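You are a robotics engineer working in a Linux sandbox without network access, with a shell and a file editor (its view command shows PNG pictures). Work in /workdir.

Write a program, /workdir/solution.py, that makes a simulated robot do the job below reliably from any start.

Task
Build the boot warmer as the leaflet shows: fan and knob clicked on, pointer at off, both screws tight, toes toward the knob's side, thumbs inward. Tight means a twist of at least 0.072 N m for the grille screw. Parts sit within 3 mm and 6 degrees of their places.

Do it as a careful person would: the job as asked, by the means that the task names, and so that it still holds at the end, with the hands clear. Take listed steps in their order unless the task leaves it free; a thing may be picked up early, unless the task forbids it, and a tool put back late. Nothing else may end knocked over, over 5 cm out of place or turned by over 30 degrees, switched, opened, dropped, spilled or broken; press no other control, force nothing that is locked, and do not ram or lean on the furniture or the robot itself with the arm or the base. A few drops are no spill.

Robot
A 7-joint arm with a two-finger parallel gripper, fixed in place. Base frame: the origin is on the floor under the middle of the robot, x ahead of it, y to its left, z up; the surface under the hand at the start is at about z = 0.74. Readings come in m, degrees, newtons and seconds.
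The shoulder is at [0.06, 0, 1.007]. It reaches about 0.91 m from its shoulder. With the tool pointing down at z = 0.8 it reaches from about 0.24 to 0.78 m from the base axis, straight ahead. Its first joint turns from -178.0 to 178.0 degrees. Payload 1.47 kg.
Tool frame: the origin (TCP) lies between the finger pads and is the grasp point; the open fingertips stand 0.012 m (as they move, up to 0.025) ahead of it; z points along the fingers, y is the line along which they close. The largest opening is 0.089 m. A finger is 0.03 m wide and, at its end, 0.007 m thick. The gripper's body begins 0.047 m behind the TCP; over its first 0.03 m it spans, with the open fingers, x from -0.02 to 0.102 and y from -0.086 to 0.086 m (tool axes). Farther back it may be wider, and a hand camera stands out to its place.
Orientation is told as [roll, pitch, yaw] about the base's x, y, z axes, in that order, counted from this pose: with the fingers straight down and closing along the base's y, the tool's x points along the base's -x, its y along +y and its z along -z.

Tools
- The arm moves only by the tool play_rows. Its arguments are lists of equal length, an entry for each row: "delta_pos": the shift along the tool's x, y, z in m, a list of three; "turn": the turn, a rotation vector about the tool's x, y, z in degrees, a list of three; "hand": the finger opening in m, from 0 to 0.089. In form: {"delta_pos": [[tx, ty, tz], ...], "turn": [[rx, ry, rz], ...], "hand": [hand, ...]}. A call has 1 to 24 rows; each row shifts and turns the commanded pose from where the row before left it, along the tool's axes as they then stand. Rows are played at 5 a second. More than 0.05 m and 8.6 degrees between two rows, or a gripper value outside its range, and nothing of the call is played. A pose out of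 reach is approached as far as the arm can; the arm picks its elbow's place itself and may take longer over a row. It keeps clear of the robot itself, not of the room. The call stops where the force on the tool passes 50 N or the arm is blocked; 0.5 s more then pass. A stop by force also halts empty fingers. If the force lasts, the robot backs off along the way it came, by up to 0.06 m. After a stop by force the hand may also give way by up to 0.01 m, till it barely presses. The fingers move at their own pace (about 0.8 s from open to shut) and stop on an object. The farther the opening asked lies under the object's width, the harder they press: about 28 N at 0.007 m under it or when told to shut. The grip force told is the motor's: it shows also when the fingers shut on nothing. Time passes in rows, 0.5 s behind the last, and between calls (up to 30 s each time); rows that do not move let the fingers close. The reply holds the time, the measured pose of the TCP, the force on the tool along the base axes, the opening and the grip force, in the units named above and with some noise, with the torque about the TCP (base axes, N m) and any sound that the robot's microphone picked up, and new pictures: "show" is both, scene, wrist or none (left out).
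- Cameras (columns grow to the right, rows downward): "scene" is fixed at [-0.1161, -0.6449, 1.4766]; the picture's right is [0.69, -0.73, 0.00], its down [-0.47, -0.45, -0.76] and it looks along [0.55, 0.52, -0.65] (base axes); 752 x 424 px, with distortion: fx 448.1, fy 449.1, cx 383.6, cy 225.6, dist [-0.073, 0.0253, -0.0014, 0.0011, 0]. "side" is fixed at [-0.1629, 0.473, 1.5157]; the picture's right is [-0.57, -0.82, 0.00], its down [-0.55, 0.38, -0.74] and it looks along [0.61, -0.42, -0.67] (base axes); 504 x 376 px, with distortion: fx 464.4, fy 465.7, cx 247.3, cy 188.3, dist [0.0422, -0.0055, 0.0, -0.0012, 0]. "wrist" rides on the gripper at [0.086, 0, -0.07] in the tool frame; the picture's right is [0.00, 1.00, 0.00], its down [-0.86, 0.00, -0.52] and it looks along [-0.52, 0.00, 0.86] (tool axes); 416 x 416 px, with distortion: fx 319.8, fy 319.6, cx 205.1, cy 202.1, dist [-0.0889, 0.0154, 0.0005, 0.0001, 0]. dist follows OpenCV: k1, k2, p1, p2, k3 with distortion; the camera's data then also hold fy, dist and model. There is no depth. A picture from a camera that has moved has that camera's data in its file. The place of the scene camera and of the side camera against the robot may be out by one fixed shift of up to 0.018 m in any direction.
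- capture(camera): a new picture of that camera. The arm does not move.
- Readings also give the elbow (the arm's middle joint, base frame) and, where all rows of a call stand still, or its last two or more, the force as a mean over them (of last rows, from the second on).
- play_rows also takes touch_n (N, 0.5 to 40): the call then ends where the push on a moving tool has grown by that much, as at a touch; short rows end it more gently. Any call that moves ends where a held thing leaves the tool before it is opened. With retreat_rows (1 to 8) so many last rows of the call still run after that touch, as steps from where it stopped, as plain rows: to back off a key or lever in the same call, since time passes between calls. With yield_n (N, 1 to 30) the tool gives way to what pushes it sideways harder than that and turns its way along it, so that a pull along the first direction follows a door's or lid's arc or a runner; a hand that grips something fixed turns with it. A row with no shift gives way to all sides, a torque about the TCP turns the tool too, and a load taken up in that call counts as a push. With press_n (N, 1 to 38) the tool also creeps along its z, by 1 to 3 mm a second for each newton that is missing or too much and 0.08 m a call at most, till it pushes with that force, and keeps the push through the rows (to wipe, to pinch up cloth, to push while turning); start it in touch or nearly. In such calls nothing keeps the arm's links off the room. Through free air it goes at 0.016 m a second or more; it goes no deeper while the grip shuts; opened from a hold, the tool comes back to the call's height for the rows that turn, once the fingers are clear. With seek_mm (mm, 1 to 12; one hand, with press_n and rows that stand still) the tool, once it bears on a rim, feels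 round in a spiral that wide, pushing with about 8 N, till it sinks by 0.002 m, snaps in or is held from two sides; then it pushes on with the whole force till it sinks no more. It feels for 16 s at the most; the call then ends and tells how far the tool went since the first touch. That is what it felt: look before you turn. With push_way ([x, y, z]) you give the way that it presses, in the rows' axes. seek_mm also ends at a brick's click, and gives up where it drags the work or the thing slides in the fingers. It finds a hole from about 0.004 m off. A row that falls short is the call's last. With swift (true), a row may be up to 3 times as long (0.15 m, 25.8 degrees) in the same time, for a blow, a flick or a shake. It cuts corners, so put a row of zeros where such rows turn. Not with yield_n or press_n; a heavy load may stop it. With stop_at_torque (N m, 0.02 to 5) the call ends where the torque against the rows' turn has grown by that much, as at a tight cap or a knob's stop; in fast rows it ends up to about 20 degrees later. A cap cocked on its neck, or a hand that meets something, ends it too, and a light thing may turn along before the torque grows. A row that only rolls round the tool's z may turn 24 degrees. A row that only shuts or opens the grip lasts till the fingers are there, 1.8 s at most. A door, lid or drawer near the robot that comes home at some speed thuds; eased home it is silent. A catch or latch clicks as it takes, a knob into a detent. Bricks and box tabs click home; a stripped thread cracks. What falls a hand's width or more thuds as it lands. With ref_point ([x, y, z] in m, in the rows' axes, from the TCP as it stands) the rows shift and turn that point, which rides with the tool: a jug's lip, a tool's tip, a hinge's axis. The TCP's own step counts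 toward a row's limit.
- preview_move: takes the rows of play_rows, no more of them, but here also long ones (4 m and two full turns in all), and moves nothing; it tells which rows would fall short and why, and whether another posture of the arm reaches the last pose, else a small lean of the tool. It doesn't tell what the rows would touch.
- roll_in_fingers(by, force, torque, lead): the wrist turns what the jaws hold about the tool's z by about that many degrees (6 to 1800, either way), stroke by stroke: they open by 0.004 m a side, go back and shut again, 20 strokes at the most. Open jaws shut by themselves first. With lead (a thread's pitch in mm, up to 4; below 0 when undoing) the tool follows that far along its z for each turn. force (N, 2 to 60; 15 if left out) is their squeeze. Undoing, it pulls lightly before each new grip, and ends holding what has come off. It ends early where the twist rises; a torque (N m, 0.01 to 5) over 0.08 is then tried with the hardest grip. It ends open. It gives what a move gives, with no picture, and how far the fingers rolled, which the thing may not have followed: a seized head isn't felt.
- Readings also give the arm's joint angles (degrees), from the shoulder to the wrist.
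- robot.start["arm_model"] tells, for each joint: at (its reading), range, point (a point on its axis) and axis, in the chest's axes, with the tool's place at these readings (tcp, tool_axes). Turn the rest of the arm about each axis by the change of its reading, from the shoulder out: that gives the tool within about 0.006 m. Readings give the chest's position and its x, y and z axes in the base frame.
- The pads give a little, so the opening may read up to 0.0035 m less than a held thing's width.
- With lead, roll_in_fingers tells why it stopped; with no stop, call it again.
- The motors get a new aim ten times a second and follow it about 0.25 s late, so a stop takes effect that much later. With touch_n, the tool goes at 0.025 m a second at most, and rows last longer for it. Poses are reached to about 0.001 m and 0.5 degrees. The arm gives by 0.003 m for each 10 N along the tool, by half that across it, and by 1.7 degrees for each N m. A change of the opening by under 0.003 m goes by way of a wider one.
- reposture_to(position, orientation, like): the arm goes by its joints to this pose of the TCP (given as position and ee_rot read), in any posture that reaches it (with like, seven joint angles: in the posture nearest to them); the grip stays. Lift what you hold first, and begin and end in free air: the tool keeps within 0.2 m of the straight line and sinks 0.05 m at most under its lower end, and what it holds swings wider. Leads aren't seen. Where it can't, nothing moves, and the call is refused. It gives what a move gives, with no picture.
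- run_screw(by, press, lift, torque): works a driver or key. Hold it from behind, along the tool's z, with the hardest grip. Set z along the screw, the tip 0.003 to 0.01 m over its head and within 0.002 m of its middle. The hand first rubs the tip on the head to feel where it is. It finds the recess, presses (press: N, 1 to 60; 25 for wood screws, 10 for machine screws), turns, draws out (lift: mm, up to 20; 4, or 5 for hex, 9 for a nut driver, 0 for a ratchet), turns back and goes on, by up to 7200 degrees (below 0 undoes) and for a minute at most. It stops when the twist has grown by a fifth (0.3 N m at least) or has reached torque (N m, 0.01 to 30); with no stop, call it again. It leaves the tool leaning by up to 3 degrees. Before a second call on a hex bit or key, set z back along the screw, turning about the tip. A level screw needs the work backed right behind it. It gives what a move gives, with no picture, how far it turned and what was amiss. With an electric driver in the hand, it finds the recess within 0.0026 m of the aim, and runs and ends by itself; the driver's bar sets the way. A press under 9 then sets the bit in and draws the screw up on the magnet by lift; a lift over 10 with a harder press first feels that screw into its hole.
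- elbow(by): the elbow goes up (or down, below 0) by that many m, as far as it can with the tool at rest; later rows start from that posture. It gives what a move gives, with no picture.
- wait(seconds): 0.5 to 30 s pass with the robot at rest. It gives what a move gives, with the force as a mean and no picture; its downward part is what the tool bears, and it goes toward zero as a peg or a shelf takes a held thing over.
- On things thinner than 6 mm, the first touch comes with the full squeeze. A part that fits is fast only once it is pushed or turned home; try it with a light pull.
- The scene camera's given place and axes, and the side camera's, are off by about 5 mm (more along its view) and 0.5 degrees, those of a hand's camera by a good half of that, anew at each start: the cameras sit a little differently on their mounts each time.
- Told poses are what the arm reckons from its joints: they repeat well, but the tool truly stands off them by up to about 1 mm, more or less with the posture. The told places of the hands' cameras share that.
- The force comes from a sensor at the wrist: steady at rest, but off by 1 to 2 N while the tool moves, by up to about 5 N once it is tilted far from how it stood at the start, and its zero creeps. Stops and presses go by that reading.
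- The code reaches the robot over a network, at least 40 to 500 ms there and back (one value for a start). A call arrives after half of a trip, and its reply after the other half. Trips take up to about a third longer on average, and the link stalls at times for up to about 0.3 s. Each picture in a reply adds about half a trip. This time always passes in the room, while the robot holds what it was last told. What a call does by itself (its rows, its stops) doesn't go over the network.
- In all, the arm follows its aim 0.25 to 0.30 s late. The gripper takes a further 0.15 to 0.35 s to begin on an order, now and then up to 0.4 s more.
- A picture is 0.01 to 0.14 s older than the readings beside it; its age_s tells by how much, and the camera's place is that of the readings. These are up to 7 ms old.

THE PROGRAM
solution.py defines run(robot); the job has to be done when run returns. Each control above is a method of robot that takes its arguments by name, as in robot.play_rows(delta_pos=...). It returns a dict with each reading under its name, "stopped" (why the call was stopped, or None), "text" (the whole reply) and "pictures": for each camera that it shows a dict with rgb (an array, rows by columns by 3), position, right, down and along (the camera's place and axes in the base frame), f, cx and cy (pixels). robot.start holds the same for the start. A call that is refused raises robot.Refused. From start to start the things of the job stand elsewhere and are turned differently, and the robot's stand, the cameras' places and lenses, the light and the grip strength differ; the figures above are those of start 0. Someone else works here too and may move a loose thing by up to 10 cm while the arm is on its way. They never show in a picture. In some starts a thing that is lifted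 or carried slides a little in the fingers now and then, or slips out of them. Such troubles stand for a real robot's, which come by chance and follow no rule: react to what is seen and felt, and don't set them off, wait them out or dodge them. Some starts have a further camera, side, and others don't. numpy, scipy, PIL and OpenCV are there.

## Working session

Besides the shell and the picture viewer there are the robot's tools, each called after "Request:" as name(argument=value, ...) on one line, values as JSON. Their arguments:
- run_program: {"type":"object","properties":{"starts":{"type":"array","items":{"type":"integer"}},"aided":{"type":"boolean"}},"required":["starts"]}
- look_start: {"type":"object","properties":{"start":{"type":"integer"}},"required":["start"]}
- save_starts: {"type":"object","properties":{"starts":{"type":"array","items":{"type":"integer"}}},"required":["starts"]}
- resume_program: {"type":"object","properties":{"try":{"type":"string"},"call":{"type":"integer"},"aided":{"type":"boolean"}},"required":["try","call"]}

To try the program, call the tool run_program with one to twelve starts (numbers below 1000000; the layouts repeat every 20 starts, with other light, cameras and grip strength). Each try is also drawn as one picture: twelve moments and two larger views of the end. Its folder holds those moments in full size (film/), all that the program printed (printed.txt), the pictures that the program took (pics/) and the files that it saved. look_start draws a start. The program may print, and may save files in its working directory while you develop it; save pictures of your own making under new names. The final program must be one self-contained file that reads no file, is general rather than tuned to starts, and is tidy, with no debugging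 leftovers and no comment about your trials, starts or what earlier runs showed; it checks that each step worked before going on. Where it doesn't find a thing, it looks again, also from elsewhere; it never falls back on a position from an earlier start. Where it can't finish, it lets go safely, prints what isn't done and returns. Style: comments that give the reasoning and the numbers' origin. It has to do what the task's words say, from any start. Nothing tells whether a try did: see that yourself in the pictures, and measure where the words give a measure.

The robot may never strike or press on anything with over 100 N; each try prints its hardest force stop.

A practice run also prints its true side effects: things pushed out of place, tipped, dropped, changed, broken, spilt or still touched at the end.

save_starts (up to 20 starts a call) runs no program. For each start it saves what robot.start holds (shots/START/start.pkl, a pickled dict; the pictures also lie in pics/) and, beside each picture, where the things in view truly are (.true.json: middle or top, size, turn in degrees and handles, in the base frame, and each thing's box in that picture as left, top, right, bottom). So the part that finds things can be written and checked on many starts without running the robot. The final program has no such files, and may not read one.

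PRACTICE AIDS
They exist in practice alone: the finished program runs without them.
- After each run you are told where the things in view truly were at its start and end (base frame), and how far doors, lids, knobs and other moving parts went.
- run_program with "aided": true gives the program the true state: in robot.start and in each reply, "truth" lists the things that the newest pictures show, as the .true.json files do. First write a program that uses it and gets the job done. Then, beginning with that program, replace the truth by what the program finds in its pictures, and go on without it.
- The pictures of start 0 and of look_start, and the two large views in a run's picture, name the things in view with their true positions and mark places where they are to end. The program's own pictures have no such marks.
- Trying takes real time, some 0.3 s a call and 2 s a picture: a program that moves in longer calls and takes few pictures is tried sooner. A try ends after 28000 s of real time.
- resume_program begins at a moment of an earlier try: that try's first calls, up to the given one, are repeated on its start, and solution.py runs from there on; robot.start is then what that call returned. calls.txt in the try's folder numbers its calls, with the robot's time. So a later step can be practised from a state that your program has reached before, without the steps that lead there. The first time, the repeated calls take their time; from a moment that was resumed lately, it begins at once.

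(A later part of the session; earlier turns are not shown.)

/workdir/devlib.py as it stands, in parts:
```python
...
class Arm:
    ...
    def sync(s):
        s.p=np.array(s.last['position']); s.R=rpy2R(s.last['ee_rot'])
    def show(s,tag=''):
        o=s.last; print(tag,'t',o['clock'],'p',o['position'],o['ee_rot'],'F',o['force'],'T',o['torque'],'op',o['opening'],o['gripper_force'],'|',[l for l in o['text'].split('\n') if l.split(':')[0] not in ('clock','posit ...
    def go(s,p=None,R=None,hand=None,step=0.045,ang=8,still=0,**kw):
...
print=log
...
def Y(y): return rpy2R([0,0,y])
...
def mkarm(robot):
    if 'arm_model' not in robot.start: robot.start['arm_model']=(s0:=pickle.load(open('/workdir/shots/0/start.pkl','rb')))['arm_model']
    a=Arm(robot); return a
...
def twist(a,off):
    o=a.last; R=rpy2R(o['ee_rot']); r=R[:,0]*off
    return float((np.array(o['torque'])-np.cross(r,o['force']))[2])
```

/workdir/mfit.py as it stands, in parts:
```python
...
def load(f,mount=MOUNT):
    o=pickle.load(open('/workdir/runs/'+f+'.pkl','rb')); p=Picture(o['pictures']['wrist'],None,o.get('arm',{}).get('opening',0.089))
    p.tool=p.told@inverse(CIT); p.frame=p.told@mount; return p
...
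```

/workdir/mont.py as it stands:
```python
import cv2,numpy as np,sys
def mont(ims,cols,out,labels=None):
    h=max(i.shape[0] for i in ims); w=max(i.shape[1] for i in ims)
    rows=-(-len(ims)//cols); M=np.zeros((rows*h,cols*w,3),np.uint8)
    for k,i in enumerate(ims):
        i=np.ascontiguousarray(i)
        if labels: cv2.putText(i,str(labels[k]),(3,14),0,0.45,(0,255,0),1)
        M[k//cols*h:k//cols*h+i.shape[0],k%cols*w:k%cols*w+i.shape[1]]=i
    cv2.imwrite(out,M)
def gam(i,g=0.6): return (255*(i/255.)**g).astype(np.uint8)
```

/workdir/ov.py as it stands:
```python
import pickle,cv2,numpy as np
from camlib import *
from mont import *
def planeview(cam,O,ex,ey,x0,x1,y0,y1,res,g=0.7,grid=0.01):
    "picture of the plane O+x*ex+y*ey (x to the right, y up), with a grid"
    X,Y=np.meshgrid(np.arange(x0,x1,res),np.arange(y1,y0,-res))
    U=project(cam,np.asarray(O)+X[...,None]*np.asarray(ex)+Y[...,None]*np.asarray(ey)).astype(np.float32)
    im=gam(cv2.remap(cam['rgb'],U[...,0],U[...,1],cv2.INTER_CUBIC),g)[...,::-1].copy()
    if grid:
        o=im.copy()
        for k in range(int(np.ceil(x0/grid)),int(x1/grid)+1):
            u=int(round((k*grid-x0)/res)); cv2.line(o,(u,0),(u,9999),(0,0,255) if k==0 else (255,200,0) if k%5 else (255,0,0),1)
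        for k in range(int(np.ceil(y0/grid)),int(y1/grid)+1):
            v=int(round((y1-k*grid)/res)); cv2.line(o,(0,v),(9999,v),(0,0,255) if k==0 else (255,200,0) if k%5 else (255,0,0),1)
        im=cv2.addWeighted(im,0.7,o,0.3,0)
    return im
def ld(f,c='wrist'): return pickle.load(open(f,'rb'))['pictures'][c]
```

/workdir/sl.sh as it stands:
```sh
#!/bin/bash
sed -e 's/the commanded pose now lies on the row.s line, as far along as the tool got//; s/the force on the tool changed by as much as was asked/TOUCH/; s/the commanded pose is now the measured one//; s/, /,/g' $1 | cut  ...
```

Request:
resume_program(try="runs/012_start0", call=227, aided=true)

```text
start 0: the program ran to its end; ended at 557 s after 51 calls; force stops 0; side effects: none; picture: runs/013_start0/film.png
truly, at the start (base frame, m): filter pad middle [0.338, -0.38, 0.748], turned 76.0 degrees; fan grille middle [0.382, -0.262, 0.752], turned -107.0 degrees; scent pod middle [0.359, 0.294, 0.758], turned 134.0 degrees; boot tube middle [0.306, 0.187, 0.795], turned 103.0 degrees; drip collar middle [0.575, 0.331, 0.746], turned -77.0 degrees; boot nozzle middle [0.563, 0.184, 0.77], turned -45.0 degrees; glove tube middle [0.353, 0.351, 0.772], turned 153.0 degrees; glove nozzle middle [0.511, -0.255, 0.775], turned 150.0 degrees; scent pod middle [0.397, 0.423, 0.758], turned 121.0 degrees; boot tube middle [0.382, 0.086, 0.795], turned -9.0 degrees; drip collar middle [0.419, 0.2, 0.746], turned 31.0 degrees; boot nozzle middle [0.678, 0.398, 0.77], turned -114.0 degrees; glove tube middle [0.6, 0.26, 0.772], turned -13.0 degrees; glove nozzle middle [0.723, -0.33, 0.775], turned -73.0 degrees; fan wheel middle [0.435, -0.505, 0.752], turned 93.0 degrees; grille screw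 middle [0.595, -0.372, 0.75], turned -135.0 degrees
truly, at the end (base frame, m): filter pad middle [0.529, -0.051, 0.795], turned 90.0 degrees; fan grille middle [0.53, -0.05, 0.807], turned -90.0 degrees; scent pod middle [0.359, 0.294, 0.758], turned 134.0 degrees; boot tube middle [0.306, 0.187, 0.795], turned 103.0 degrees; drip collar middle [0.575, 0.331, 0.746], turned -77.0 degrees; boot nozzle middle [0.563, 0.184, 0.77], turned -45.0 degrees; glove tube middle [0.353, 0.351, 0.772], turned 153.0 degrees; glove nozzle middle [0.511, -0.255, 0.775], turned 150.0 degrees; scent pod middle [0.397, 0.423, 0.758], turned 121.0 degrees; boot tube middle [0.382, 0.086, 0.795], turned -9.0 degrees; drip collar middle [0.419, 0.2, 0.746], turned 31.0 degrees; boot nozzle middle [0.678, 0.398, 0.77], turned -114.0 degrees; glove tube middle [0.6, 0.26, 0.772], turned -13.0 degrees; glove nozzle middle [0.723, -0.33, 0.775], turned -73.0 degrees; grille screw middle [0.485, -0.05, 0.793], turned -66.0 degrees; grille screw middle [0.507, -0.345, 0.75], turned -56.0 degrees
```

```bash
cd /workdir && ./sl.sh runs/013_start0/log.txt 260 | sed -e "s/'name': 'grille screw',//g" | cut -c1-200
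```

```text
start t 427.8 p [0.4745,-0.0462,0.8242] [0.0,-0.2,155.0] F [-0.4,3.0,0.3] T [-0.05,-0.13,0.03] op 0.0087 27.1 | ['taken']
[{'name': 'filter pad','centre': [0.529,-0.051,0.795],'size': [0.058,0.058,0.016],'yaw': 90.0,'tilt': 0,'foot_top_z': [0.787,0.803]},{'name': 'fan grille','centre': [0.53,-0.05,0.807],'size': [0.066,0
0 432.7 -0.005 [-1.2,3.1,0.6] [0.04,0.01,0.02] [0.4744,-0.0461,0.8242] [-0.1,-0.3,154.7] 0.0087 28.2 None []
     [{'centre': [0.485,-0.05,0.793],'size': [0.009,0.009,0.02],'yaw': -60.0,'tilt': 0,'foot_top_z': [0.783,0.803]},{'centre': [0.507,-0.345,0.75],'size': [0.009,0.009,0.02],'yaw': -56.0,'tilt': 0,'fo
1 437.9 0.006 [0.1,1.4,0.0] [0.01,-0.05,0.02] [0.4747,-0.0462,0.8241] [0.0,0.0,154.8] 0.0087 27.8 None []
     [{'centre': [0.485,-0.05,0.793],'size': [0.009,0.009,0.02],'yaw': -60.0,'tilt': 0,'foot_top_z': [0.783,0.803]},{'centre': [0.507,-0.345,0.75],'size': [0.009,0.009,0.02],'yaw': -56.0,'tilt': 0,'fo
2 443.4 -0.009 [1.7,1.1,0.0] [0.02,-0.05,0.01] [0.4744,-0.0461,0.8241] [0.1,-0.1,155.0] 0.0087 27.7 None []
     [{'centre': [0.485,-0.05,0.793],'size': [0.009,0.009,0.02],'yaw': -61.0,'tilt': 0,'foot_top_z': [0.783,0.803]},{'centre': [0.507,-0.345,0.75],'size': [0.009,0.009,0.02],'yaw': -56.0,'tilt': 0,'fo
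3 448.6 -0.008 [-0.7,2.1,0.4] [0.05,0.02,0.01] [0.4744,-0.0461,0.8241] [0.1,-0.2,154.9] 0.0087 28.0 None []
     [{'centre': [0.485,-0.05,0.793],'size': [0.009,0.009,0.02],'yaw': -61.0,'tilt': 0,'foot_top_z': [0.783,0.803]},{'centre': [0.507,-0.345,0.75],'size': [0.009,0.009,0.02],'yaw': -56.0,'tilt': 0,'fo
4 454.0 -0.023 [-1.4,2.0,0.3] [0.05,-0.1,-0.01] [0.4746,-0.0462,0.8242] [0.0,-0.2,154.9] 0.0087 27.8 None []
     [{'centre': [0.485,-0.05,0.793],'size': [0.009,0.009,0.02],'yaw': -61.0,'tilt': 0,'foot_top_z': [0.783,0.803]},{'centre': [0.507,-0.345,0.75],'size': [0.009,0.009,0.02],'yaw': -56.0,'tilt': 0,'fo
5 459.2 -0.017 [-0.4,1.9,0.3] [0.04,-0.03,0.0] [0.4748,-0.0462,0.8242] [0.0,-0.3,154.9] 0.0087 27.5 None []
     [{'centre': [0.485,-0.05,0.793],'size': [0.009,0.009,0.02],'yaw': -61.0,'tilt': 0,'foot_top_z': [0.783,0.803]},{'centre': [0.507,-0.345,0.75],'size': [0.009,0.009,0.02],'yaw': -56.0,'tilt': 0,'fo
6 464.4 -0.018 [0.7,1.5,0.3] [0.1,-0.04,0.0] [0.4746,-0.0463,0.8241] [-0.1,0.0,155.0] 0.0087 28.0 None []
     [{'centre': [0.485,-0.05,0.793],'size': [0.009,0.009,0.02],'yaw': -61.0,'tilt': 0,'foot_top_z': [0.783,0.803]},{'centre': [0.507,-0.345,0.75],'size': [0.009,0.009,0.02],'yaw': -56.0,'tilt': 0,'fo
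7 469.8 0.011 [-0.1,1.0,0.5] [0.01,-0.01,0.02] [0.4746,-0.0462,0.8241] [0.0,0.0,154.9] 0.0087 27.9 None []
     [{'centre': [0.485,-0.05,0.793],'size': [0.009,0.009,0.02],'yaw': -62.0,'tilt': 0,'foot_top_z': [0.783,0.803]},{'centre': [0.507,-0.345,0.75],'size': [0.009,0.009,0.02],'yaw': -56.0,'tilt': 0,'fo
8 475.0 0.001 [-1.5,2.6,0.9] [0.03,-0.05,0.02] [0.4744,-0.0461,0.8241] [-0.1,-0.1,154.8] 0.0087 28.2 None []
     [{'centre': [0.485,-0.05,0.793],'size': [0.009,0.009,0.02],'yaw': -62.0,'tilt': 0,'foot_top_z': [0.783,0.803]},{'centre': [0.507,-0.345,0.75],'size': [0.009,0.009,0.02],'yaw': -56.0,'tilt': 0,'fo
9 480.4 0.0 [-1.1,1.5,0.1] [0.12,-0.1,0.01] [0.4745,-0.0462,0.8241] [0.0,-0.2,155.0] 0.0087 27.9 None []
     [{'centre': [0.485,-0.05,0.793],'size': [0.009,0.009,0.02],'yaw': -62.0,'tilt': 0,'foot_top_z': [0.783,0.803]},{'centre': [0.507,-0.345,0.75],'size': [0.009,0.009,0.02],'yaw': -56.0,'tilt': 0,'fo
10 486.0 -0.004 [-0.6,0.7,-0.2] [0.04,-0.06,0.0] [0.4747,-0.0464,0.8241] [-0.3,-0.1,155.0] 0.0087 28.1 None []
     [{'centre': [0.485,-0.05,0.793],'size': [0.009,0.009,0.02],'yaw': -62.0,'tilt': 0,'foot_top_z': [0.783,0.803]},{'centre': [0.507,-0.345,0.75],'size': [0.009,0.009,0.02],'yaw': -56.0,'tilt': 0,'fo
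11 491.0 0.005 [-1.9,2.4,0.6] [0.02,-0.02,0.02] [0.4745,-0.0461,0.8242] [0.0,-0.1,154.8] 0.0087 27.4 None []
     [{'centre': [0.485,-0.05,0.793],'size': [0.009,0.009,0.02],'yaw': -63.0,'tilt': 0,'foot_top_z': [0.783,0.803]},{'centre': [0.507,-0.345,0.75],'size': [0.009,0.009,0.02],'yaw': -56.0,'tilt': 0,'fo
12 496.2 -0.005 [-1.5,2.2,0.4] [-0.03,-0.02,0.01] [0.4747,-0.0462,0.8241] [0.1,-0.2,154.9] 0.0087 28.2 None []
     [{'centre': [0.485,-0.05,0.793],'size': [0.009,0.009,0.02],'yaw': -63.0,'tilt': 0,'foot_top_z': [0.783,0.803]},{'centre': [0.507,-0.345,0.75],'size': [0.009,0.009,0.02],'yaw': -56.0,'tilt': 0,'fo
13 501.5 0.002 [-0.3,2.9,0.2] [-0.03,-0.03,0.03] [0.4748,-0.0463,0.8241] [-0.1,-0.1,155.0] 0.0087 27.7 None []
     [{'centre': [0.485,-0.05,0.793],'size': [0.009,0.009,0.02],'yaw': -63.0,'tilt': 0,'foot_top_z': [0.783,0.803]},{'centre': [0.507,-0.345,0.75],'size': [0.009,0.009,0.02],'yaw': -56.0,'tilt': 0,'fo
14 506.7 -0.008 [-0.1,1.8,0.4] [0.08,-0.11,0.01] [0.4747,-0.0462,0.8241] [0.0,0.0,155.2] 0.0087 27.7 None []
     [{'centre': [0.485,-0.05,0.793],'size': [0.009,0.009,0.02],'yaw': -63.0,'tilt': 0,'foot_top_z': [0.783,0.803]},{'centre': [0.507,-0.345,0.75],'size': [0.009,0.009,0.02],'yaw': -56.0,'tilt': 0,'fo
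15 512.1 -0.013 [-0.3,1.4,0.1] [0.05,-0.11,0.0] [0.4744,-0.0461,0.8241] [0.0,-0.1,155.1] 0.0087 28.2 None []
     [{'centre': [0.485,-0.05,0.793],'size': [0.009,0.009,0.02],'yaw': -64.0,'tilt': 0,'foot_top_z': [0.783,0.803]},{'centre': [0.507,-0.345,0.75],'size': [0.009,0.009,0.02],'yaw': -56.0,'tilt': 0,'fo
16 517.1 -0.008 [-0.1,1.9,0.3] [-0.02,-0.05,0.01] [0.4745,-0.0462,0.8241] [-0.1,-0.1,154.9] 0.0087 27.7 None []
     [{'centre': [0.485,-0.05,0.793],'size': [0.009,0.009,0.02],'yaw': -64.0,'tilt': 0,'foot_top_z': [0.783,0.803]},{'centre': [0.507,-0.345,0.75],'size': [0.009,0.009,0.02],'yaw': -56.0,'tilt': 0,'fo
17 522.1 0.002 [0.4,2.6,0.3] [0.03,-0.06,0.03] [0.4746,-0.0463,0.8241] [-0.1,-0.1,155.0] 0.0087 29.0 None []
     [{'centre': [0.485,-0.05,0.793],'size': [0.009,0.009,0.02],'yaw': -64.0,'tilt': 0,'foot_top_z': [0.783,0.803]},{'centre': [0.507,-0.345,0.75],'size': [0.009,0.009,0.02],'yaw': -56.0,'tilt': 0,'fo
18 527.3 0.024 [-0.7,2.9,0.0] [0.06,-0.03,0.05] [0.4744,-0.0461,0.8241] [-0.1,-0.2,154.9] 0.0087 28.6 None []
     [{'centre': [0.485,-0.05,0.793],'size': [0.009,0.009,0.02],'yaw': -64.0,'tilt': 0,'foot_top_z': [0.783,0.803]},{'centre': [0.507,-0.345,0.75],'size': [0.009,0.009,0.02],'yaw': -56.0,'tilt': 0,'fo
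19 532.5 0.019 [-1.4,2.8,0.9] [0.03,-0.04,0.04] [0.4745,-0.0461,0.8241] [0.1,-0.2,155.0] 0.0087 27.4 None []
     [{'centre': [0.485,-0.05,0.793],'size': [0.009,0.009,0.02],'yaw': -65.0,'tilt': 0,'foot_top_z': [0.783,0.803]},{'centre': [0.507,-0.345,0.75],'size': [0.009,0.009,0.02],'yaw': -56.0,'tilt': 0,'fo
20 537.9 0.017 [-1.3,2.9,1.1] [0.01,-0.05,0.04] [0.4743,-0.046,0.8242] [0.0,-0.3,154.9] 0.0087 27.9 None []
     [{'centre': [0.485,-0.05,0.793],'size': [0.009,0.009,0.02],'yaw': -65.0,'tilt': 0,'foot_top_z': [0.783,0.803]},{'centre': [0.507,-0.345,0.75],'size': [0.009,0.009,0.02],'yaw': -56.0,'tilt': 0,'fo
21 543.3 -0.021 [-0.2,2.2,0.3] [-0.07,-0.03,0.0] [0.4747,-0.0462,0.8241] [0.0,0.0,155.1] 0.0087 28.5 None []
     [{'centre': [0.485,-0.05,0.793],'size': [0.009,0.009,0.02],'yaw': -65.0,'tilt': 0,'foot_top_z': [0.783,0.803]},{'centre': [0.507,-0.345,0.75],'size': [0.009,0.009,0.02],'yaw': -56.0,'tilt': 0,'fo
22 548.9 -0.022 [-1.3,2.8,0.1] [-0.06,-0.08,0.0] [0.4745,-0.0461,0.8241] [0.1,-0.1,155.0] 0.0087 27.9 None []
     [{'centre': [0.485,-0.05,0.793],'size': [0.009,0.009,0.02],'yaw': -65.0,'tilt': 0,'foot_top_z': [0.783,0.803]},{'centre': [0.507,-0.345,0.75],'size': [0.009,0.009,0.02],'yaw': -56.0,'tilt': 0,'fo
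23 553.9 -0.015 [-1.6,2.3,0.1] [0.01,-0.01,0.0] [0.4746,-0.0461,0.8241] [0.0,-0.1,155.0] 0.0087 27.7 None []
     [{'centre': [0.485,-0.05,0.793],'size': [0.009,0.009,0.02],'yaw': -66.0,'tilt': 0,'foot_top_z': [0.783,0.803]},{'centre': [0.507,-0.345,0.75],'size': [0.009,0.009,0.02],'yaw': -56.0,'tilt': 0,'fo
```

```bash
cd /workdir && cat > solution.py <<'E'
import sys; sys.path.insert(0,'/workdir')
from devlib import *
def yawof(robot):
    c=robot.capture(camera='wrist'); return [(t['yaw'],t['foot_top_z'][0]) for t in c['truth'] if 'screw' in t['name']][:1]
def run(robot):
    a=mkarm(robot); off=0.011; z=[0,0,0]
    a.show('start'); P0=np.array([0.4846,-0.0508,0.8241])
    def at(y): R=Y(y); return P0-R[:,0]*off,R
    P0[:2]=(a.p+a.R[:,0]*off)[:2]; P0[2]=a.p[2]; print(P0)
    for thr,rate in [(0.03,2),(0.05,2),(0.07,2),(0.09,2),(0.12,2),(0.16,2),(0.2,2),(0.05,8),(0.09,8),(0.12,8),(0.16,8)]:
        a.go(hand=0.0125,still=1); a.sync()
        a.go(*at(200),ang=8,still=1); a.go(hand=0.001,still=1)
        n=int(40/rate)
        a.last=o=robot.play_rows(delta_pos=[z]*n,turn=[[0,0,rate]]*n,hand=[0.001]*n,ref_point=[off,0,0],stop_at_torque=thr)
        print(thr,rate,round(twist(a,off),3),o['force'],o['torque'],o['ee_rot'],o['opening'],o['stopped'],yawof(robot)); a.sync()
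    a.go(hand=0.0125,still=1); a.sync(); a.go(a.p+[0,0,0.05])
E
```

```text
(no output)
```

Request:
resume_program(try="runs/012_start0", call=227, aided=true)

```text
start 0: the program ran to its end; ended at 524 s after 57 calls; force stops 0; side effects: none; picture: runs/014_start0/film.png
truly, at the start (base frame, m): filter pad middle [0.338, -0.38, 0.748], turned 76.0 degrees; fan grille middle [0.382, -0.262, 0.752], turned -107.0 degrees; scent pod middle [0.359, 0.294, 0.758], turned 134.0 degrees; boot tube middle [0.306, 0.187, 0.795], turned 103.0 degrees; drip collar middle [0.575, 0.331, 0.746], turned -77.0 degrees; boot nozzle middle [0.563, 0.184, 0.77], turned -45.0 degrees; glove tube middle [0.353, 0.351, 0.772], turned 153.0 degrees; glove nozzle middle [0.511, -0.255, 0.775], turned 150.0 degrees; scent pod middle [0.397, 0.423, 0.758], turned 121.0 degrees; boot tube middle [0.382, 0.086, 0.795], turned -9.0 degrees; drip collar middle [0.419, 0.2, 0.746], turned 31.0 degrees; boot nozzle middle [0.678, 0.398, 0.77], turned -114.0 degrees; glove tube middle [0.6, 0.26, 0.772], turned -13.0 degrees; glove nozzle middle [0.723, -0.33, 0.775], turned -73.0 degrees; fan wheel middle [0.435, -0.505, 0.752], turned 93.0 degrees; grille screw middle [0.595, -0.372, 0.75], turned -135.0 degrees
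truly, at the end (base frame, m): filter pad middle [0.529, -0.051, 0.795], turned 90.0 degrees; fan grille middle [0.529, -0.05, 0.807], turned -90.0 degrees; scent pod middle [0.359, 0.294, 0.758], turned 134.0 degrees; boot tube middle [0.306, 0.187, 0.795], turned 103.0 degrees; drip collar middle [0.575, 0.331, 0.746], turned -77.0 degrees; boot nozzle middle [0.563, 0.184, 0.77], turned -45.0 degrees; glove tube middle [0.353, 0.351, 0.772], turned 153.0 degrees; glove nozzle middle [0.511, -0.255, 0.775], turned 150.0 degrees; scent pod middle [0.397, 0.423, 0.758], turned 121.0 degrees; boot tube middle [0.382, 0.086, 0.795], turned -9.0 degrees; drip collar middle [0.419, 0.2, 0.746], turned 31.0 degrees; boot nozzle middle [0.678, 0.398, 0.77], turned -114.0 degrees; glove tube middle [0.6, 0.26, 0.772], turned -13.0 degrees; glove nozzle middle [0.723, -0.33, 0.775], turned -73.0 degrees; grille screw middle [0.484, -0.05, 0.793], turned -68.0 degrees; grille screw middle [0.507, -0.345, 0.75], turned -56.0 degrees
```

Request:
resume_program(try="runs/011_start0", call=160, aided=true)

```text
start 0: the program ran to its end; ended at 387 s after 57 calls; force stops 0; side effects: none; picture: runs/015_start0/film.png
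truly, at the start (base frame, m): filter pad middle [0.338, -0.38, 0.748], turned 76.0 degrees; fan grille middle [0.382, -0.262, 0.752], turned -107.0 degrees; scent pod middle [0.359, 0.294, 0.758], turned 134.0 degrees; boot tube middle [0.306, 0.187, 0.795], turned 103.0 degrees; drip collar middle [0.575, 0.331, 0.746], turned -77.0 degrees; boot nozzle middle [0.563, 0.184, 0.77], turned -45.0 degrees; glove tube middle [0.353, 0.351, 0.772], turned 153.0 degrees; glove nozzle middle [0.511, -0.255, 0.775], turned 150.0 degrees; scent pod middle [0.397, 0.423, 0.758], turned 121.0 degrees; boot tube middle [0.382, 0.086, 0.795], turned -9.0 degrees; drip collar middle [0.419, 0.2, 0.746], turned 31.0 degrees; boot nozzle middle [0.678, 0.398, 0.77], turned -114.0 degrees; glove tube middle [0.6, 0.26, 0.772], turned -13.0 degrees; glove nozzle middle [0.723, -0.33, 0.775], turned -73.0 degrees; fan wheel middle [0.435, -0.505, 0.752], turned 93.0 degrees; grille screw middle [0.595, -0.372, 0.75], turned -135.0 degrees
truly, at the end (base frame, m): filter pad middle [0.529, -0.051, 0.795], turned 90.0 degrees; fan grille middle [0.53, -0.05, 0.807], turned -90.0 degrees; scent pod middle [0.359, 0.294, 0.758], turned 134.0 degrees; boot tube middle [0.306, 0.187, 0.795], turned 103.0 degrees; drip collar middle [0.575, 0.331, 0.746], turned -77.0 degrees; boot nozzle middle [0.563, 0.184, 0.77], turned -45.0 degrees; glove tube middle [0.353, 0.351, 0.772], turned 153.0 degrees; glove nozzle middle [0.511, -0.255, 0.775], turned 150.0 degrees; scent pod middle [0.397, 0.423, 0.758], turned 121.0 degrees; boot tube middle [0.382, 0.086, 0.795], turned -9.0 degrees; drip collar middle [0.419, 0.2, 0.746], turned 31.0 degrees; boot nozzle middle [0.678, 0.398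, 0.77], turned -114.0 degrees; glove tube middle [0.6, 0.26, 0.772], turned -13.0 degrees; glove nozzle middle [0.723, -0.33, 0.775], turned -73.0 degrees; grille screw middle [0.485, -0.05, 0.794], turned 54.0 degrees; grille screw middle [0.507, -0.345, 0.75], turned -56.0 degrees
```

```bash
cd /workdir && ./sl.sh runs/014_start0/log.txt 260; ./sl.sh runs/015_start0/log.txt 260
```

```text
start t 427.8 p [0.4745,-0.0462,0.8241] [0.0,-0.2,155.0] F [-0.4,3.0,0.3] T [-0.05,-0.13,0.03] op 0.0087 27.5 | ['taken']
[ 0.48446932 -0.05084877  0.8241    ]
0.03 2 -0.0 [-0.5,0.9,0.2] [0.03,-0.06,0.01] [-0.1,0.3,-177.4] 0.0087 stopped in row 10: the torque grew by the amount asked;  [(-60.0,0.783)]
0.05 2 -0.02 [-0.4,0.9,0.1] [-0.02,-0.05,-0.01] [0.0,0.0,-173.5] 0.0087 stopped in row 8: the torque grew by the amount asked;  [(-60.0,0.783)]
0.07 2 -0.019 [-0.6,0.8,0.1] [-0.04,-0.04,-0.01] [-0.2,0.0,-179.1] 0.0087 stopped in row 11: the torque grew by the amount asked;  [(-60.0,0.783)]
0.09 2 0.015 [-1.1,0.5,-0.3] [0.0,-0.15,0.02] [-0.2,-0.1,175.7] 0.0087 stopped in row 13: the torque grew by the amount asked;  [(-62.0,0.783)]
0.12 2 0.056 [-0.7,0.6,0.3] [0.03,-0.02,0.06] [-0.1,-0.1,160.4] 0.0087 None [(-64.0,0.783)]
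0.16 2 0.062 [-0.1,0.8,0.3] [0.02,-0.06,0.07] [0.0,0.1,160.1] 0.0087 None [(-65.0,0.783)]
0.2 2 0.057 [-1.6,-0.1,3.0] [-0.06,-0.07,0.05] [0.2,0.2,160.2] 0.0087 None [(-67.0,0.783)]
0.05 8 0.014 [0.0,-0.4,0.4] [0.0,-0.07,0.01] [0.1,-0.3,-160.2] 0.0087 stopped in row 2: the torque grew by the amount asked;  [(-67.0,0.783)]
0.09 8 0.013 [-0.6,-0.2,0.4] [0.06,-0.11,0.01] [0.1,-0.1,171.1] 0.0087 stopped in row 5: the torque grew by the amount asked;  [(-67.0,0.783)]
0.12 8 0.06 [-0.1,1.0,0.3] [0.01,-0.05,0.07] [0.0,-0.2,159.9] 0.0087 None [(-68.0,0.783)]
0.16 8 0.047 [0.1,1.2,0.7] [0.06,-0.02,0.06] [0.0,0.2,159.9] 0.0087 None [(-68.0,0.783)]
start t 291.4 p [0.4748,-0.0463,0.8252] [-0.1,-0.2,154.7] F [0.3,2.5,0.5] T [0.06,-0.01,0.05] op 0.0087 27.1 | ['taken']
[ 0.48474485 -0.05100091  0.8252    ]
0.03 2 0.006 [-0.4,0.3,0.3] [0.04,-0.06,0.01] [0.4,0.3,-170.0] 0.0087 stopped in row 6: the torque grew by the amount asked;  [(93.0,0.785)]
0.05 2 0.022 [-0.8,0.1,-0.1] [0.05,-0.06,0.02] [-0.1,-0.2,159.9] 0.0087 None [(53.0,0.785)]
0.07 2 0.012 [-1.1,0.2,0.0] [-0.01,0.01,0.01] [0.0,-0.2,160.0] 0.0087 None [(11.0,0.785)]
0.09 2 0.015 [-0.4,1.6,0.2] [0.05,-0.03,0.03] [0.0,0.1,160.0] 0.0087 None [(-28.0,0.785)]
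0.12 2 0.025 [-0.2,1.5,0.2] [0.0,-0.06,0.04] [-0.1,-0.2,160.4] 0.0087 None [(-68.0,0.784)]
0.16 2 0.02 [-0.2,1.0,0.3] [0.06,-0.08,0.03] [0.2,0.3,160.3] 0.0087 None [(-108.0,0.784)]
0.2 2 0.025 [0.0,1.5,0.0] [0.04,-0.07,0.04] [-0.2,-0.2,159.8] 0.0087 None [(-147.0,0.784)]
0.05 8 0.023 [0.3,1.5,0.5] [0.03,-0.06,0.04] [0.0,0.1,160.3] 0.0087 None [(174.0,0.784)]
0.09 8 0.029 [-1.1,1.5,0.2] [-0.08,0.01,0.04] [0.0,0.0,160.0] 0.0087 None [(134.0,0.784)]
0.12 8 0.025 [0.0,0.5,0.2] [-0.04,-0.09,0.03] [0.2,0.1,159.9] 0.0087 None [(95.0,0.784)]
0.16 8 0.009 [-0.8,2.3,0.3] [-0.04,-0.07,0.03] [0.1,-0.1,160.3] 0.0087 None [(54.0,0.784)]
```

```bash
cd /workdir && ls runs/004_start0/*.pkl | tr '\n' ' '; python3 -c "
import cv2,glob,pickle
from mont import *
from ov import *
fs=sorted(glob.glob('runs/004_start0/drv?.png'))+sorted(glob.glob('runs/004_start0/tip?.png'))
ims=[gam(cv2.imread(n),0.7) for n in fs]
mont(ims,4,'v/a.png',[f[-8:] for f in fs])
ims=[]
for s in range(20):
    st=pickle.load(open(f'shots/{s}/start.pkl','rb')); c=st['pictures']['side'] if 'side' in st['pictures'] else st['pictures']['scene']
    ims.append(planeview(c,[0,0,0.75],[0,-1,0],[1,0,0],-0.5,0.4,0.05,0.65,0.0023,0.8,0))
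mont(ims,4,'v/b.png',list(range(20)))
"
```

```text
runs/004_start0/base0.pkl runs/004_start0/base1.pkl runs/004_start0/base2.pkl runs/004_start0/base3.pkl runs/004_start0/base4.pkl runs/004_start0/block0.pkl runs/004_start0/block1.pkl runs/004_start0/block2.pkl runs/004_start0/block3.pkl runs/004_start0/block4.pkl runs/004_start0/drv0.pkl runs/004_start0/drv1.pkl runs/004_start0/drv2.pkl runs/004_start0/drv3.pkl runs/004_start0/drv4.pkl runs/004_start0/fan0.pkl runs/004_start0/fan1.pkl runs/004_start0/fan2.pkl runs/004_start0/fan3.pkl runs/004_start0/fan4.pkl runs/004_start0/filt0.pkl runs/004_start0/filt1.pkl runs/004_start0/filt2.pkl runs/004_start0/filt3.pkl runs/004_start0/filt4.pkl runs/004_start0/glove0.pkl runs/004_start0/glove1.pkl runs/004_start0/glove2.pkl runs/004_start0/glove3.pkl runs/004_start0/glove4.pkl runs/004_start0/grille0.pkl runs/004_start0/grille1.pkl runs/004_start0/grille2.pkl runs/004_start0/grille3.pkl runs/004_start0/grille4.pkl runs/004_start0/knob0.pkl runs/004_start0/knob1.pkl runs/004_start0/knob2.pkl runs/004_start0/knob3.pkl runs/004_start0/knob4.pkl runs/004_start0/leaf0.pkl runs/004_start0/leaf1.pkl runs/004_start0/leaf10.pkl runs/004_start0/leaf11.pkl runs/004_start0/leaf12.pkl runs/004_start0/leaf13.pkl runs/004_start0/leaf14.pkl runs/004_start0/leaf2.pkl runs/004_start0/leaf3.pkl runs/004_start0/leaf4.pkl runs/004_start0/leaf5.pkl runs/004_start0/leaf6.pkl runs/004_start0/leaf7.pkl runs/004_start0/leaf8.pkl runs/004_start0/leaf9.pkl runs/004_start0/s10.pkl runs/004_start0/s11.pkl runs/004_start0/s12.pkl runs/004_start0/s13.pkl runs/004_start0/s14.pkl runs/004_start0/s20.pkl runs/004_start0/s21.pkl runs/004_start0/s22.pkl runs/004_start0/s23.pkl runs/004_start0/s24.pkl runs/004_start0/tip0.pkl runs/004_start0/tip1.pkl runs/004_start0/tip2.pkl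 runs/004_start0/tip3.pkl runs/004_start0/tip4.pkl 
```

View /workdir/v/a.png

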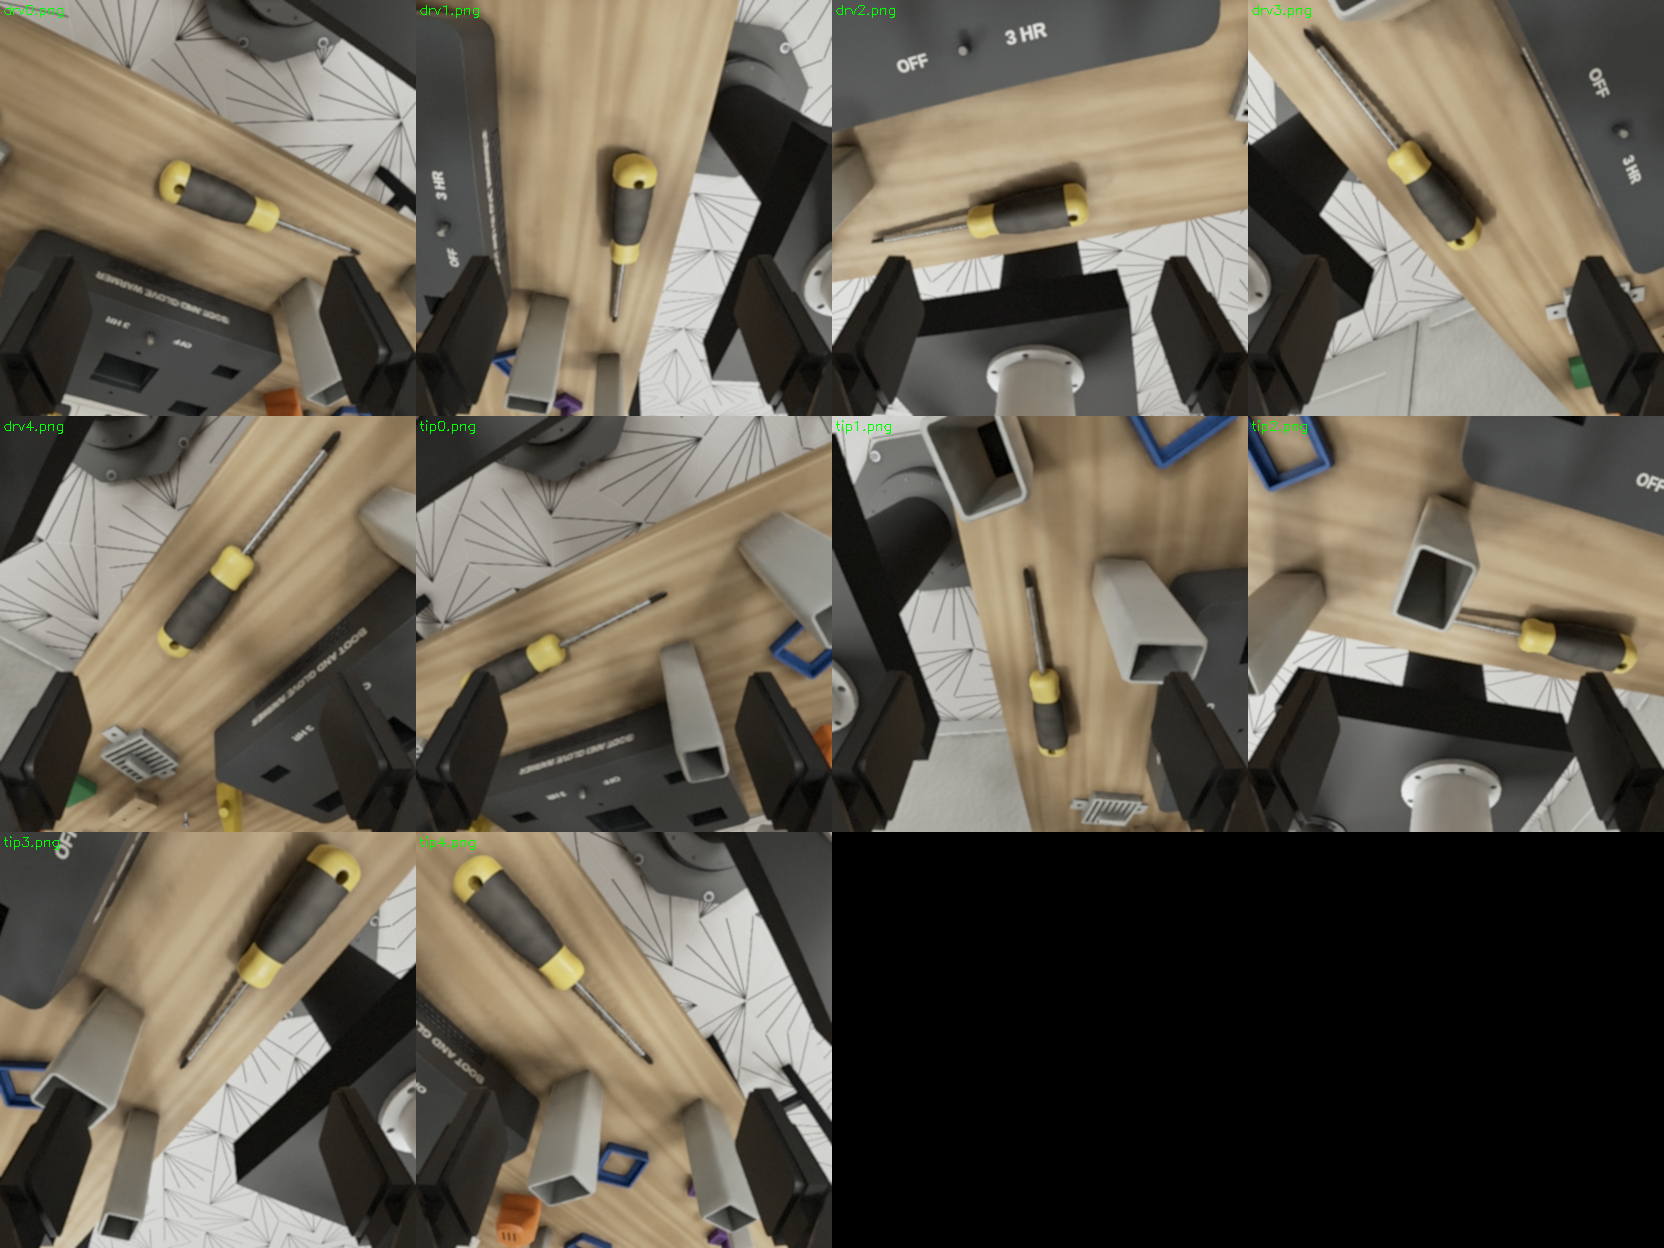

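View /workdir/v/b.png

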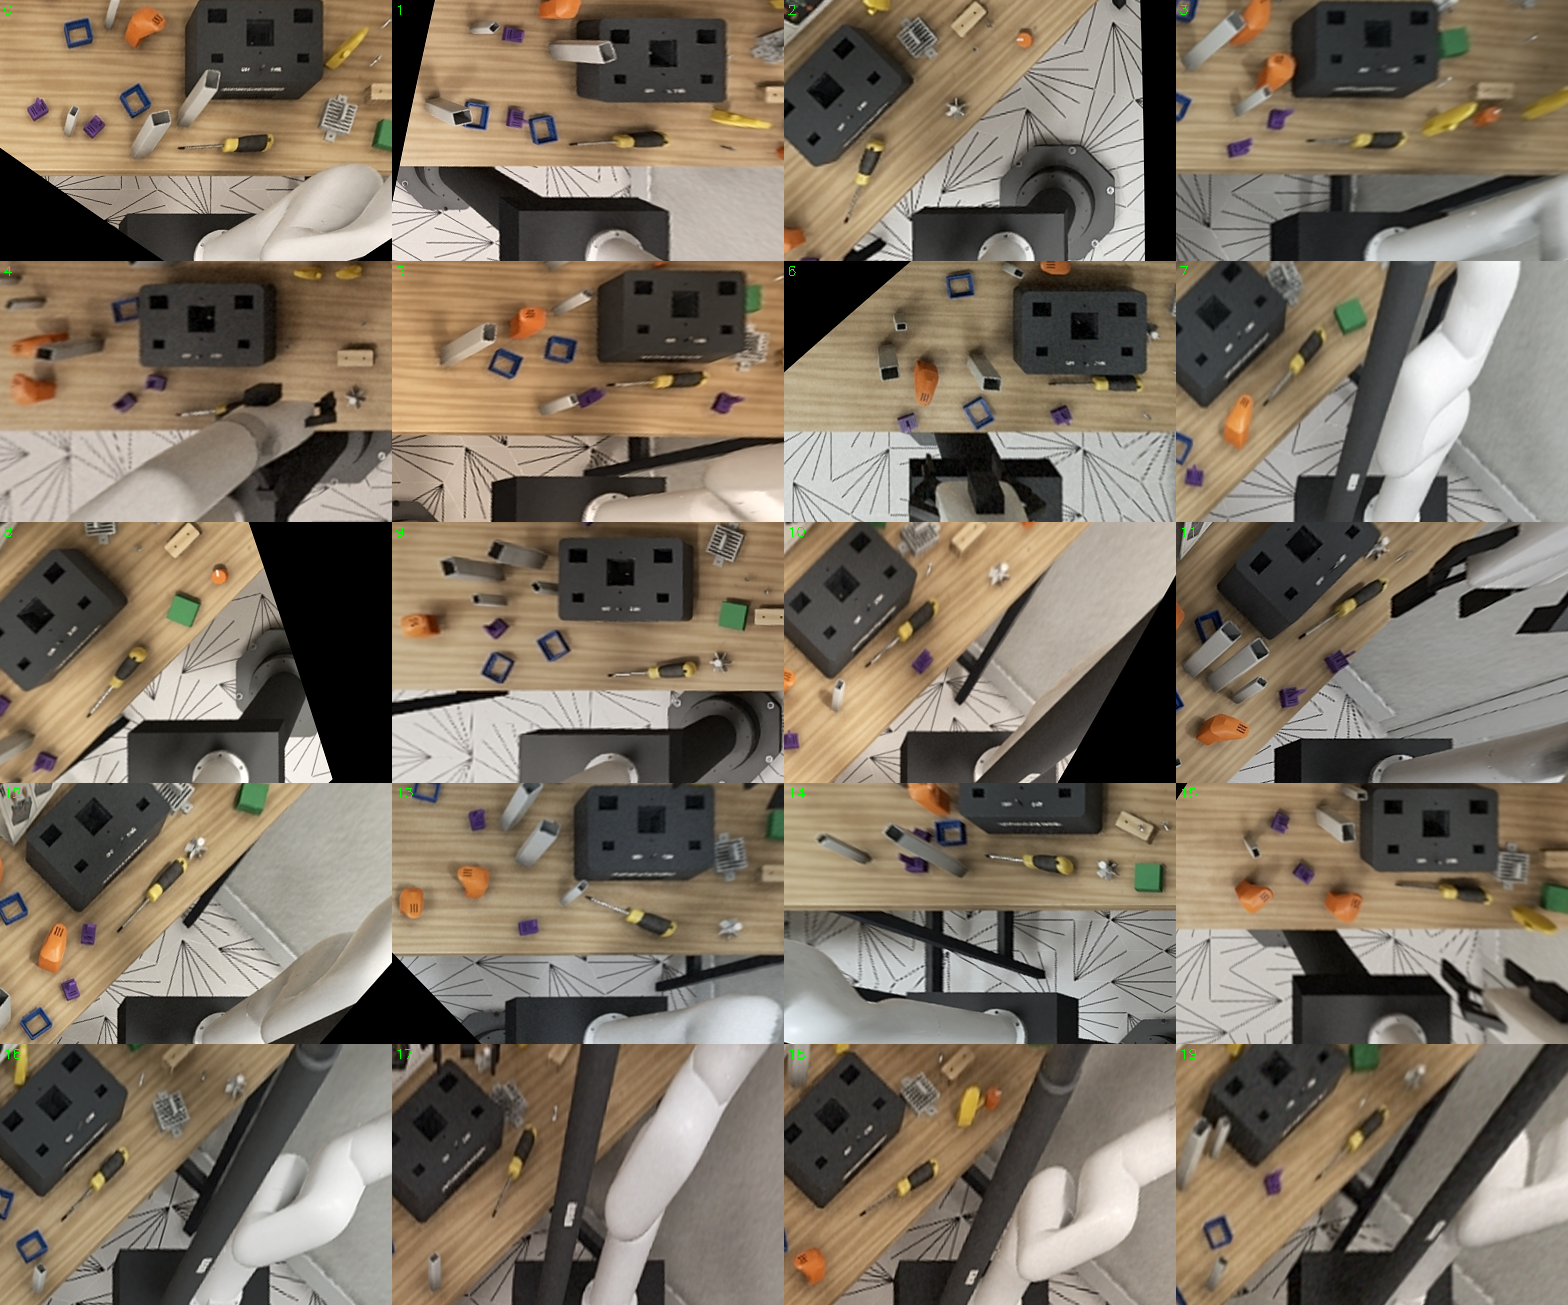

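```bash
cd /workdir && cat > solution.py <<'E'
import sys; sys.path.insert(0,'/workdir')
from devlib import *
def run(robot):
    a=mkarm(robot); z=[0,0,0]
    P0=np.array([0.4846,-0.0509,0.8241])
    def at(y,off): R=Y(y); return P0-R[:,0]*off,R
    for off in (0.012,0.009,0.0065):
        a.go(hand=0.0125,still=1); a.sync()
        a.go(*at(180,off),ang=8,still=2); a.show(f'off {off}'); a.go(hand=0.0,still=2)
        for k in range(5):
            a.go(a.p+[-0.001 if off<0.01 else 0.001,0,0]); a.show('  slide')
    for off in (0.011,0.007):
      for thr in (0.05,0.07,0.09,0.11):
        a.go(hand=0.0125,still=1); a.sync()
        a.go(*at(188,off),ang=8,still=2); a.go(hand=0.0,still=2); t0=twist(a,off)
        n=16
        a.last=o=robot.play_rows(delta_pos=[z]*n,turn=[[0,0,1]]*n,hand=[0.0]*n,ref_point=[off,0,0],stop_at_torque=thr)
        print(off,thr,round(t0,3),round(twist(a,off),3),o['force'],o['torque'],o['ee_rot'],o['opening'],o['stopped']); a.sync()
    a.go(hand=0.0125,still=1); a.sync(); a.go(a.p+[0,0,0.05])
E
python3 -c "
from mfit import *
from ov import planeview
ims=[]
for n in ['tip3','tip4','drv4','drv3','drv2']:
    p=load('004_start0/'+n)
    c=dict(rgb=p.rgb,position=p.eye,right=p.frame[:3,0],down=p.frame[:3,1],along=p.frame[:3,2],f=p.focal[0],fy=p.focal[1],cx=p.centre[0],cy=p.centre[1],dist=p.dist)
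    ims.append(planeview(c,[0.29,-0.0,0.756],[0,-1,0],[1,0,0],-0.12,0.14,-0.02,0.04,0.0002,0.7))
mont(ims,1,'v/a.png')
"
```

```text
(no output)
```

Request:
resume_program(try="runs/012_start0", call=227, aided=true)

```text
start 0: the program ran to its end; ended at 530 s after 58 calls; force stops 0; side effects: none; picture: runs/016_start0/film.png
truly, at the start (base frame, m): filter pad middle [0.338, -0.38, 0.748], turned 76.0 degrees; fan grille middle [0.382, -0.262, 0.752], turned -107.0 degrees; scent pod middle [0.359, 0.294, 0.758], turned 134.0 degrees; boot tube middle [0.306, 0.187, 0.795], turned 103.0 degrees; drip collar middle [0.575, 0.331, 0.746], turned -77.0 degrees; boot nozzle middle [0.563, 0.184, 0.77], turned -45.0 degrees; glove tube middle [0.353, 0.351, 0.772], turned 153.0 degrees; glove nozzle middle [0.511, -0.255, 0.775], turned 150.0 degrees; scent pod middle [0.397, 0.423, 0.758], turned 121.0 degrees; boot tube middle [0.382, 0.086, 0.795], turned -9.0 degrees; drip collar middle [0.419, 0.2, 0.746], turned 31.0 degrees; boot nozzle middle [0.678, 0.398, 0.77], turned -114.0 degrees; glove tube middle [0.6, 0.26, 0.772], turned -13.0 degrees; glove nozzle middle [0.723, -0.33, 0.775], turned -73.0 degrees; fan wheel middle [0.435, -0.505, 0.752], turned 93.0 degrees; grille screw middle [0.595, -0.372, 0.75], turned -135.0 degrees
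truly, at the end (base frame, m): filter pad middle [0.527, -0.051, 0.795], turned 90.0 degrees; fan grille middle [0.527, -0.05, 0.807], turned -90.0 degrees; scent pod middle [0.359, 0.294, 0.758], turned 134.0 degrees; boot tube middle [0.306, 0.187, 0.795], turned 103.0 degrees; drip collar middle [0.575, 0.331, 0.746], turned -77.0 degrees; boot nozzle middle [0.563, 0.184, 0.77], turned -45.0 degrees; glove tube middle [0.353, 0.351, 0.772], turned 153.0 degrees; glove nozzle middle [0.511, -0.255, 0.775], turned 150.0 degrees; scent pod middle [0.397, 0.423, 0.758], turned 121.0 degrees; boot tube middle [0.382, 0.086, 0.795], turned -9.0 degrees; drip collar middle [0.419, 0.2, 0.746], turned 31.0 degrees; boot nozzle middle [0.678, 0.398, 0.77], turned -114.0 degrees; glove tube middle [0.6, 0.26, 0.772], turned -13.0 degrees; glove nozzle middle [0.723, -0.33, 0.775], turned -73.0 degrees; grille screw middle [0.482, -0.051, 0.793], turned -65.0 degrees; grille screw middle [0.507, -0.345, 0.75], turned -56.0 degrees
```

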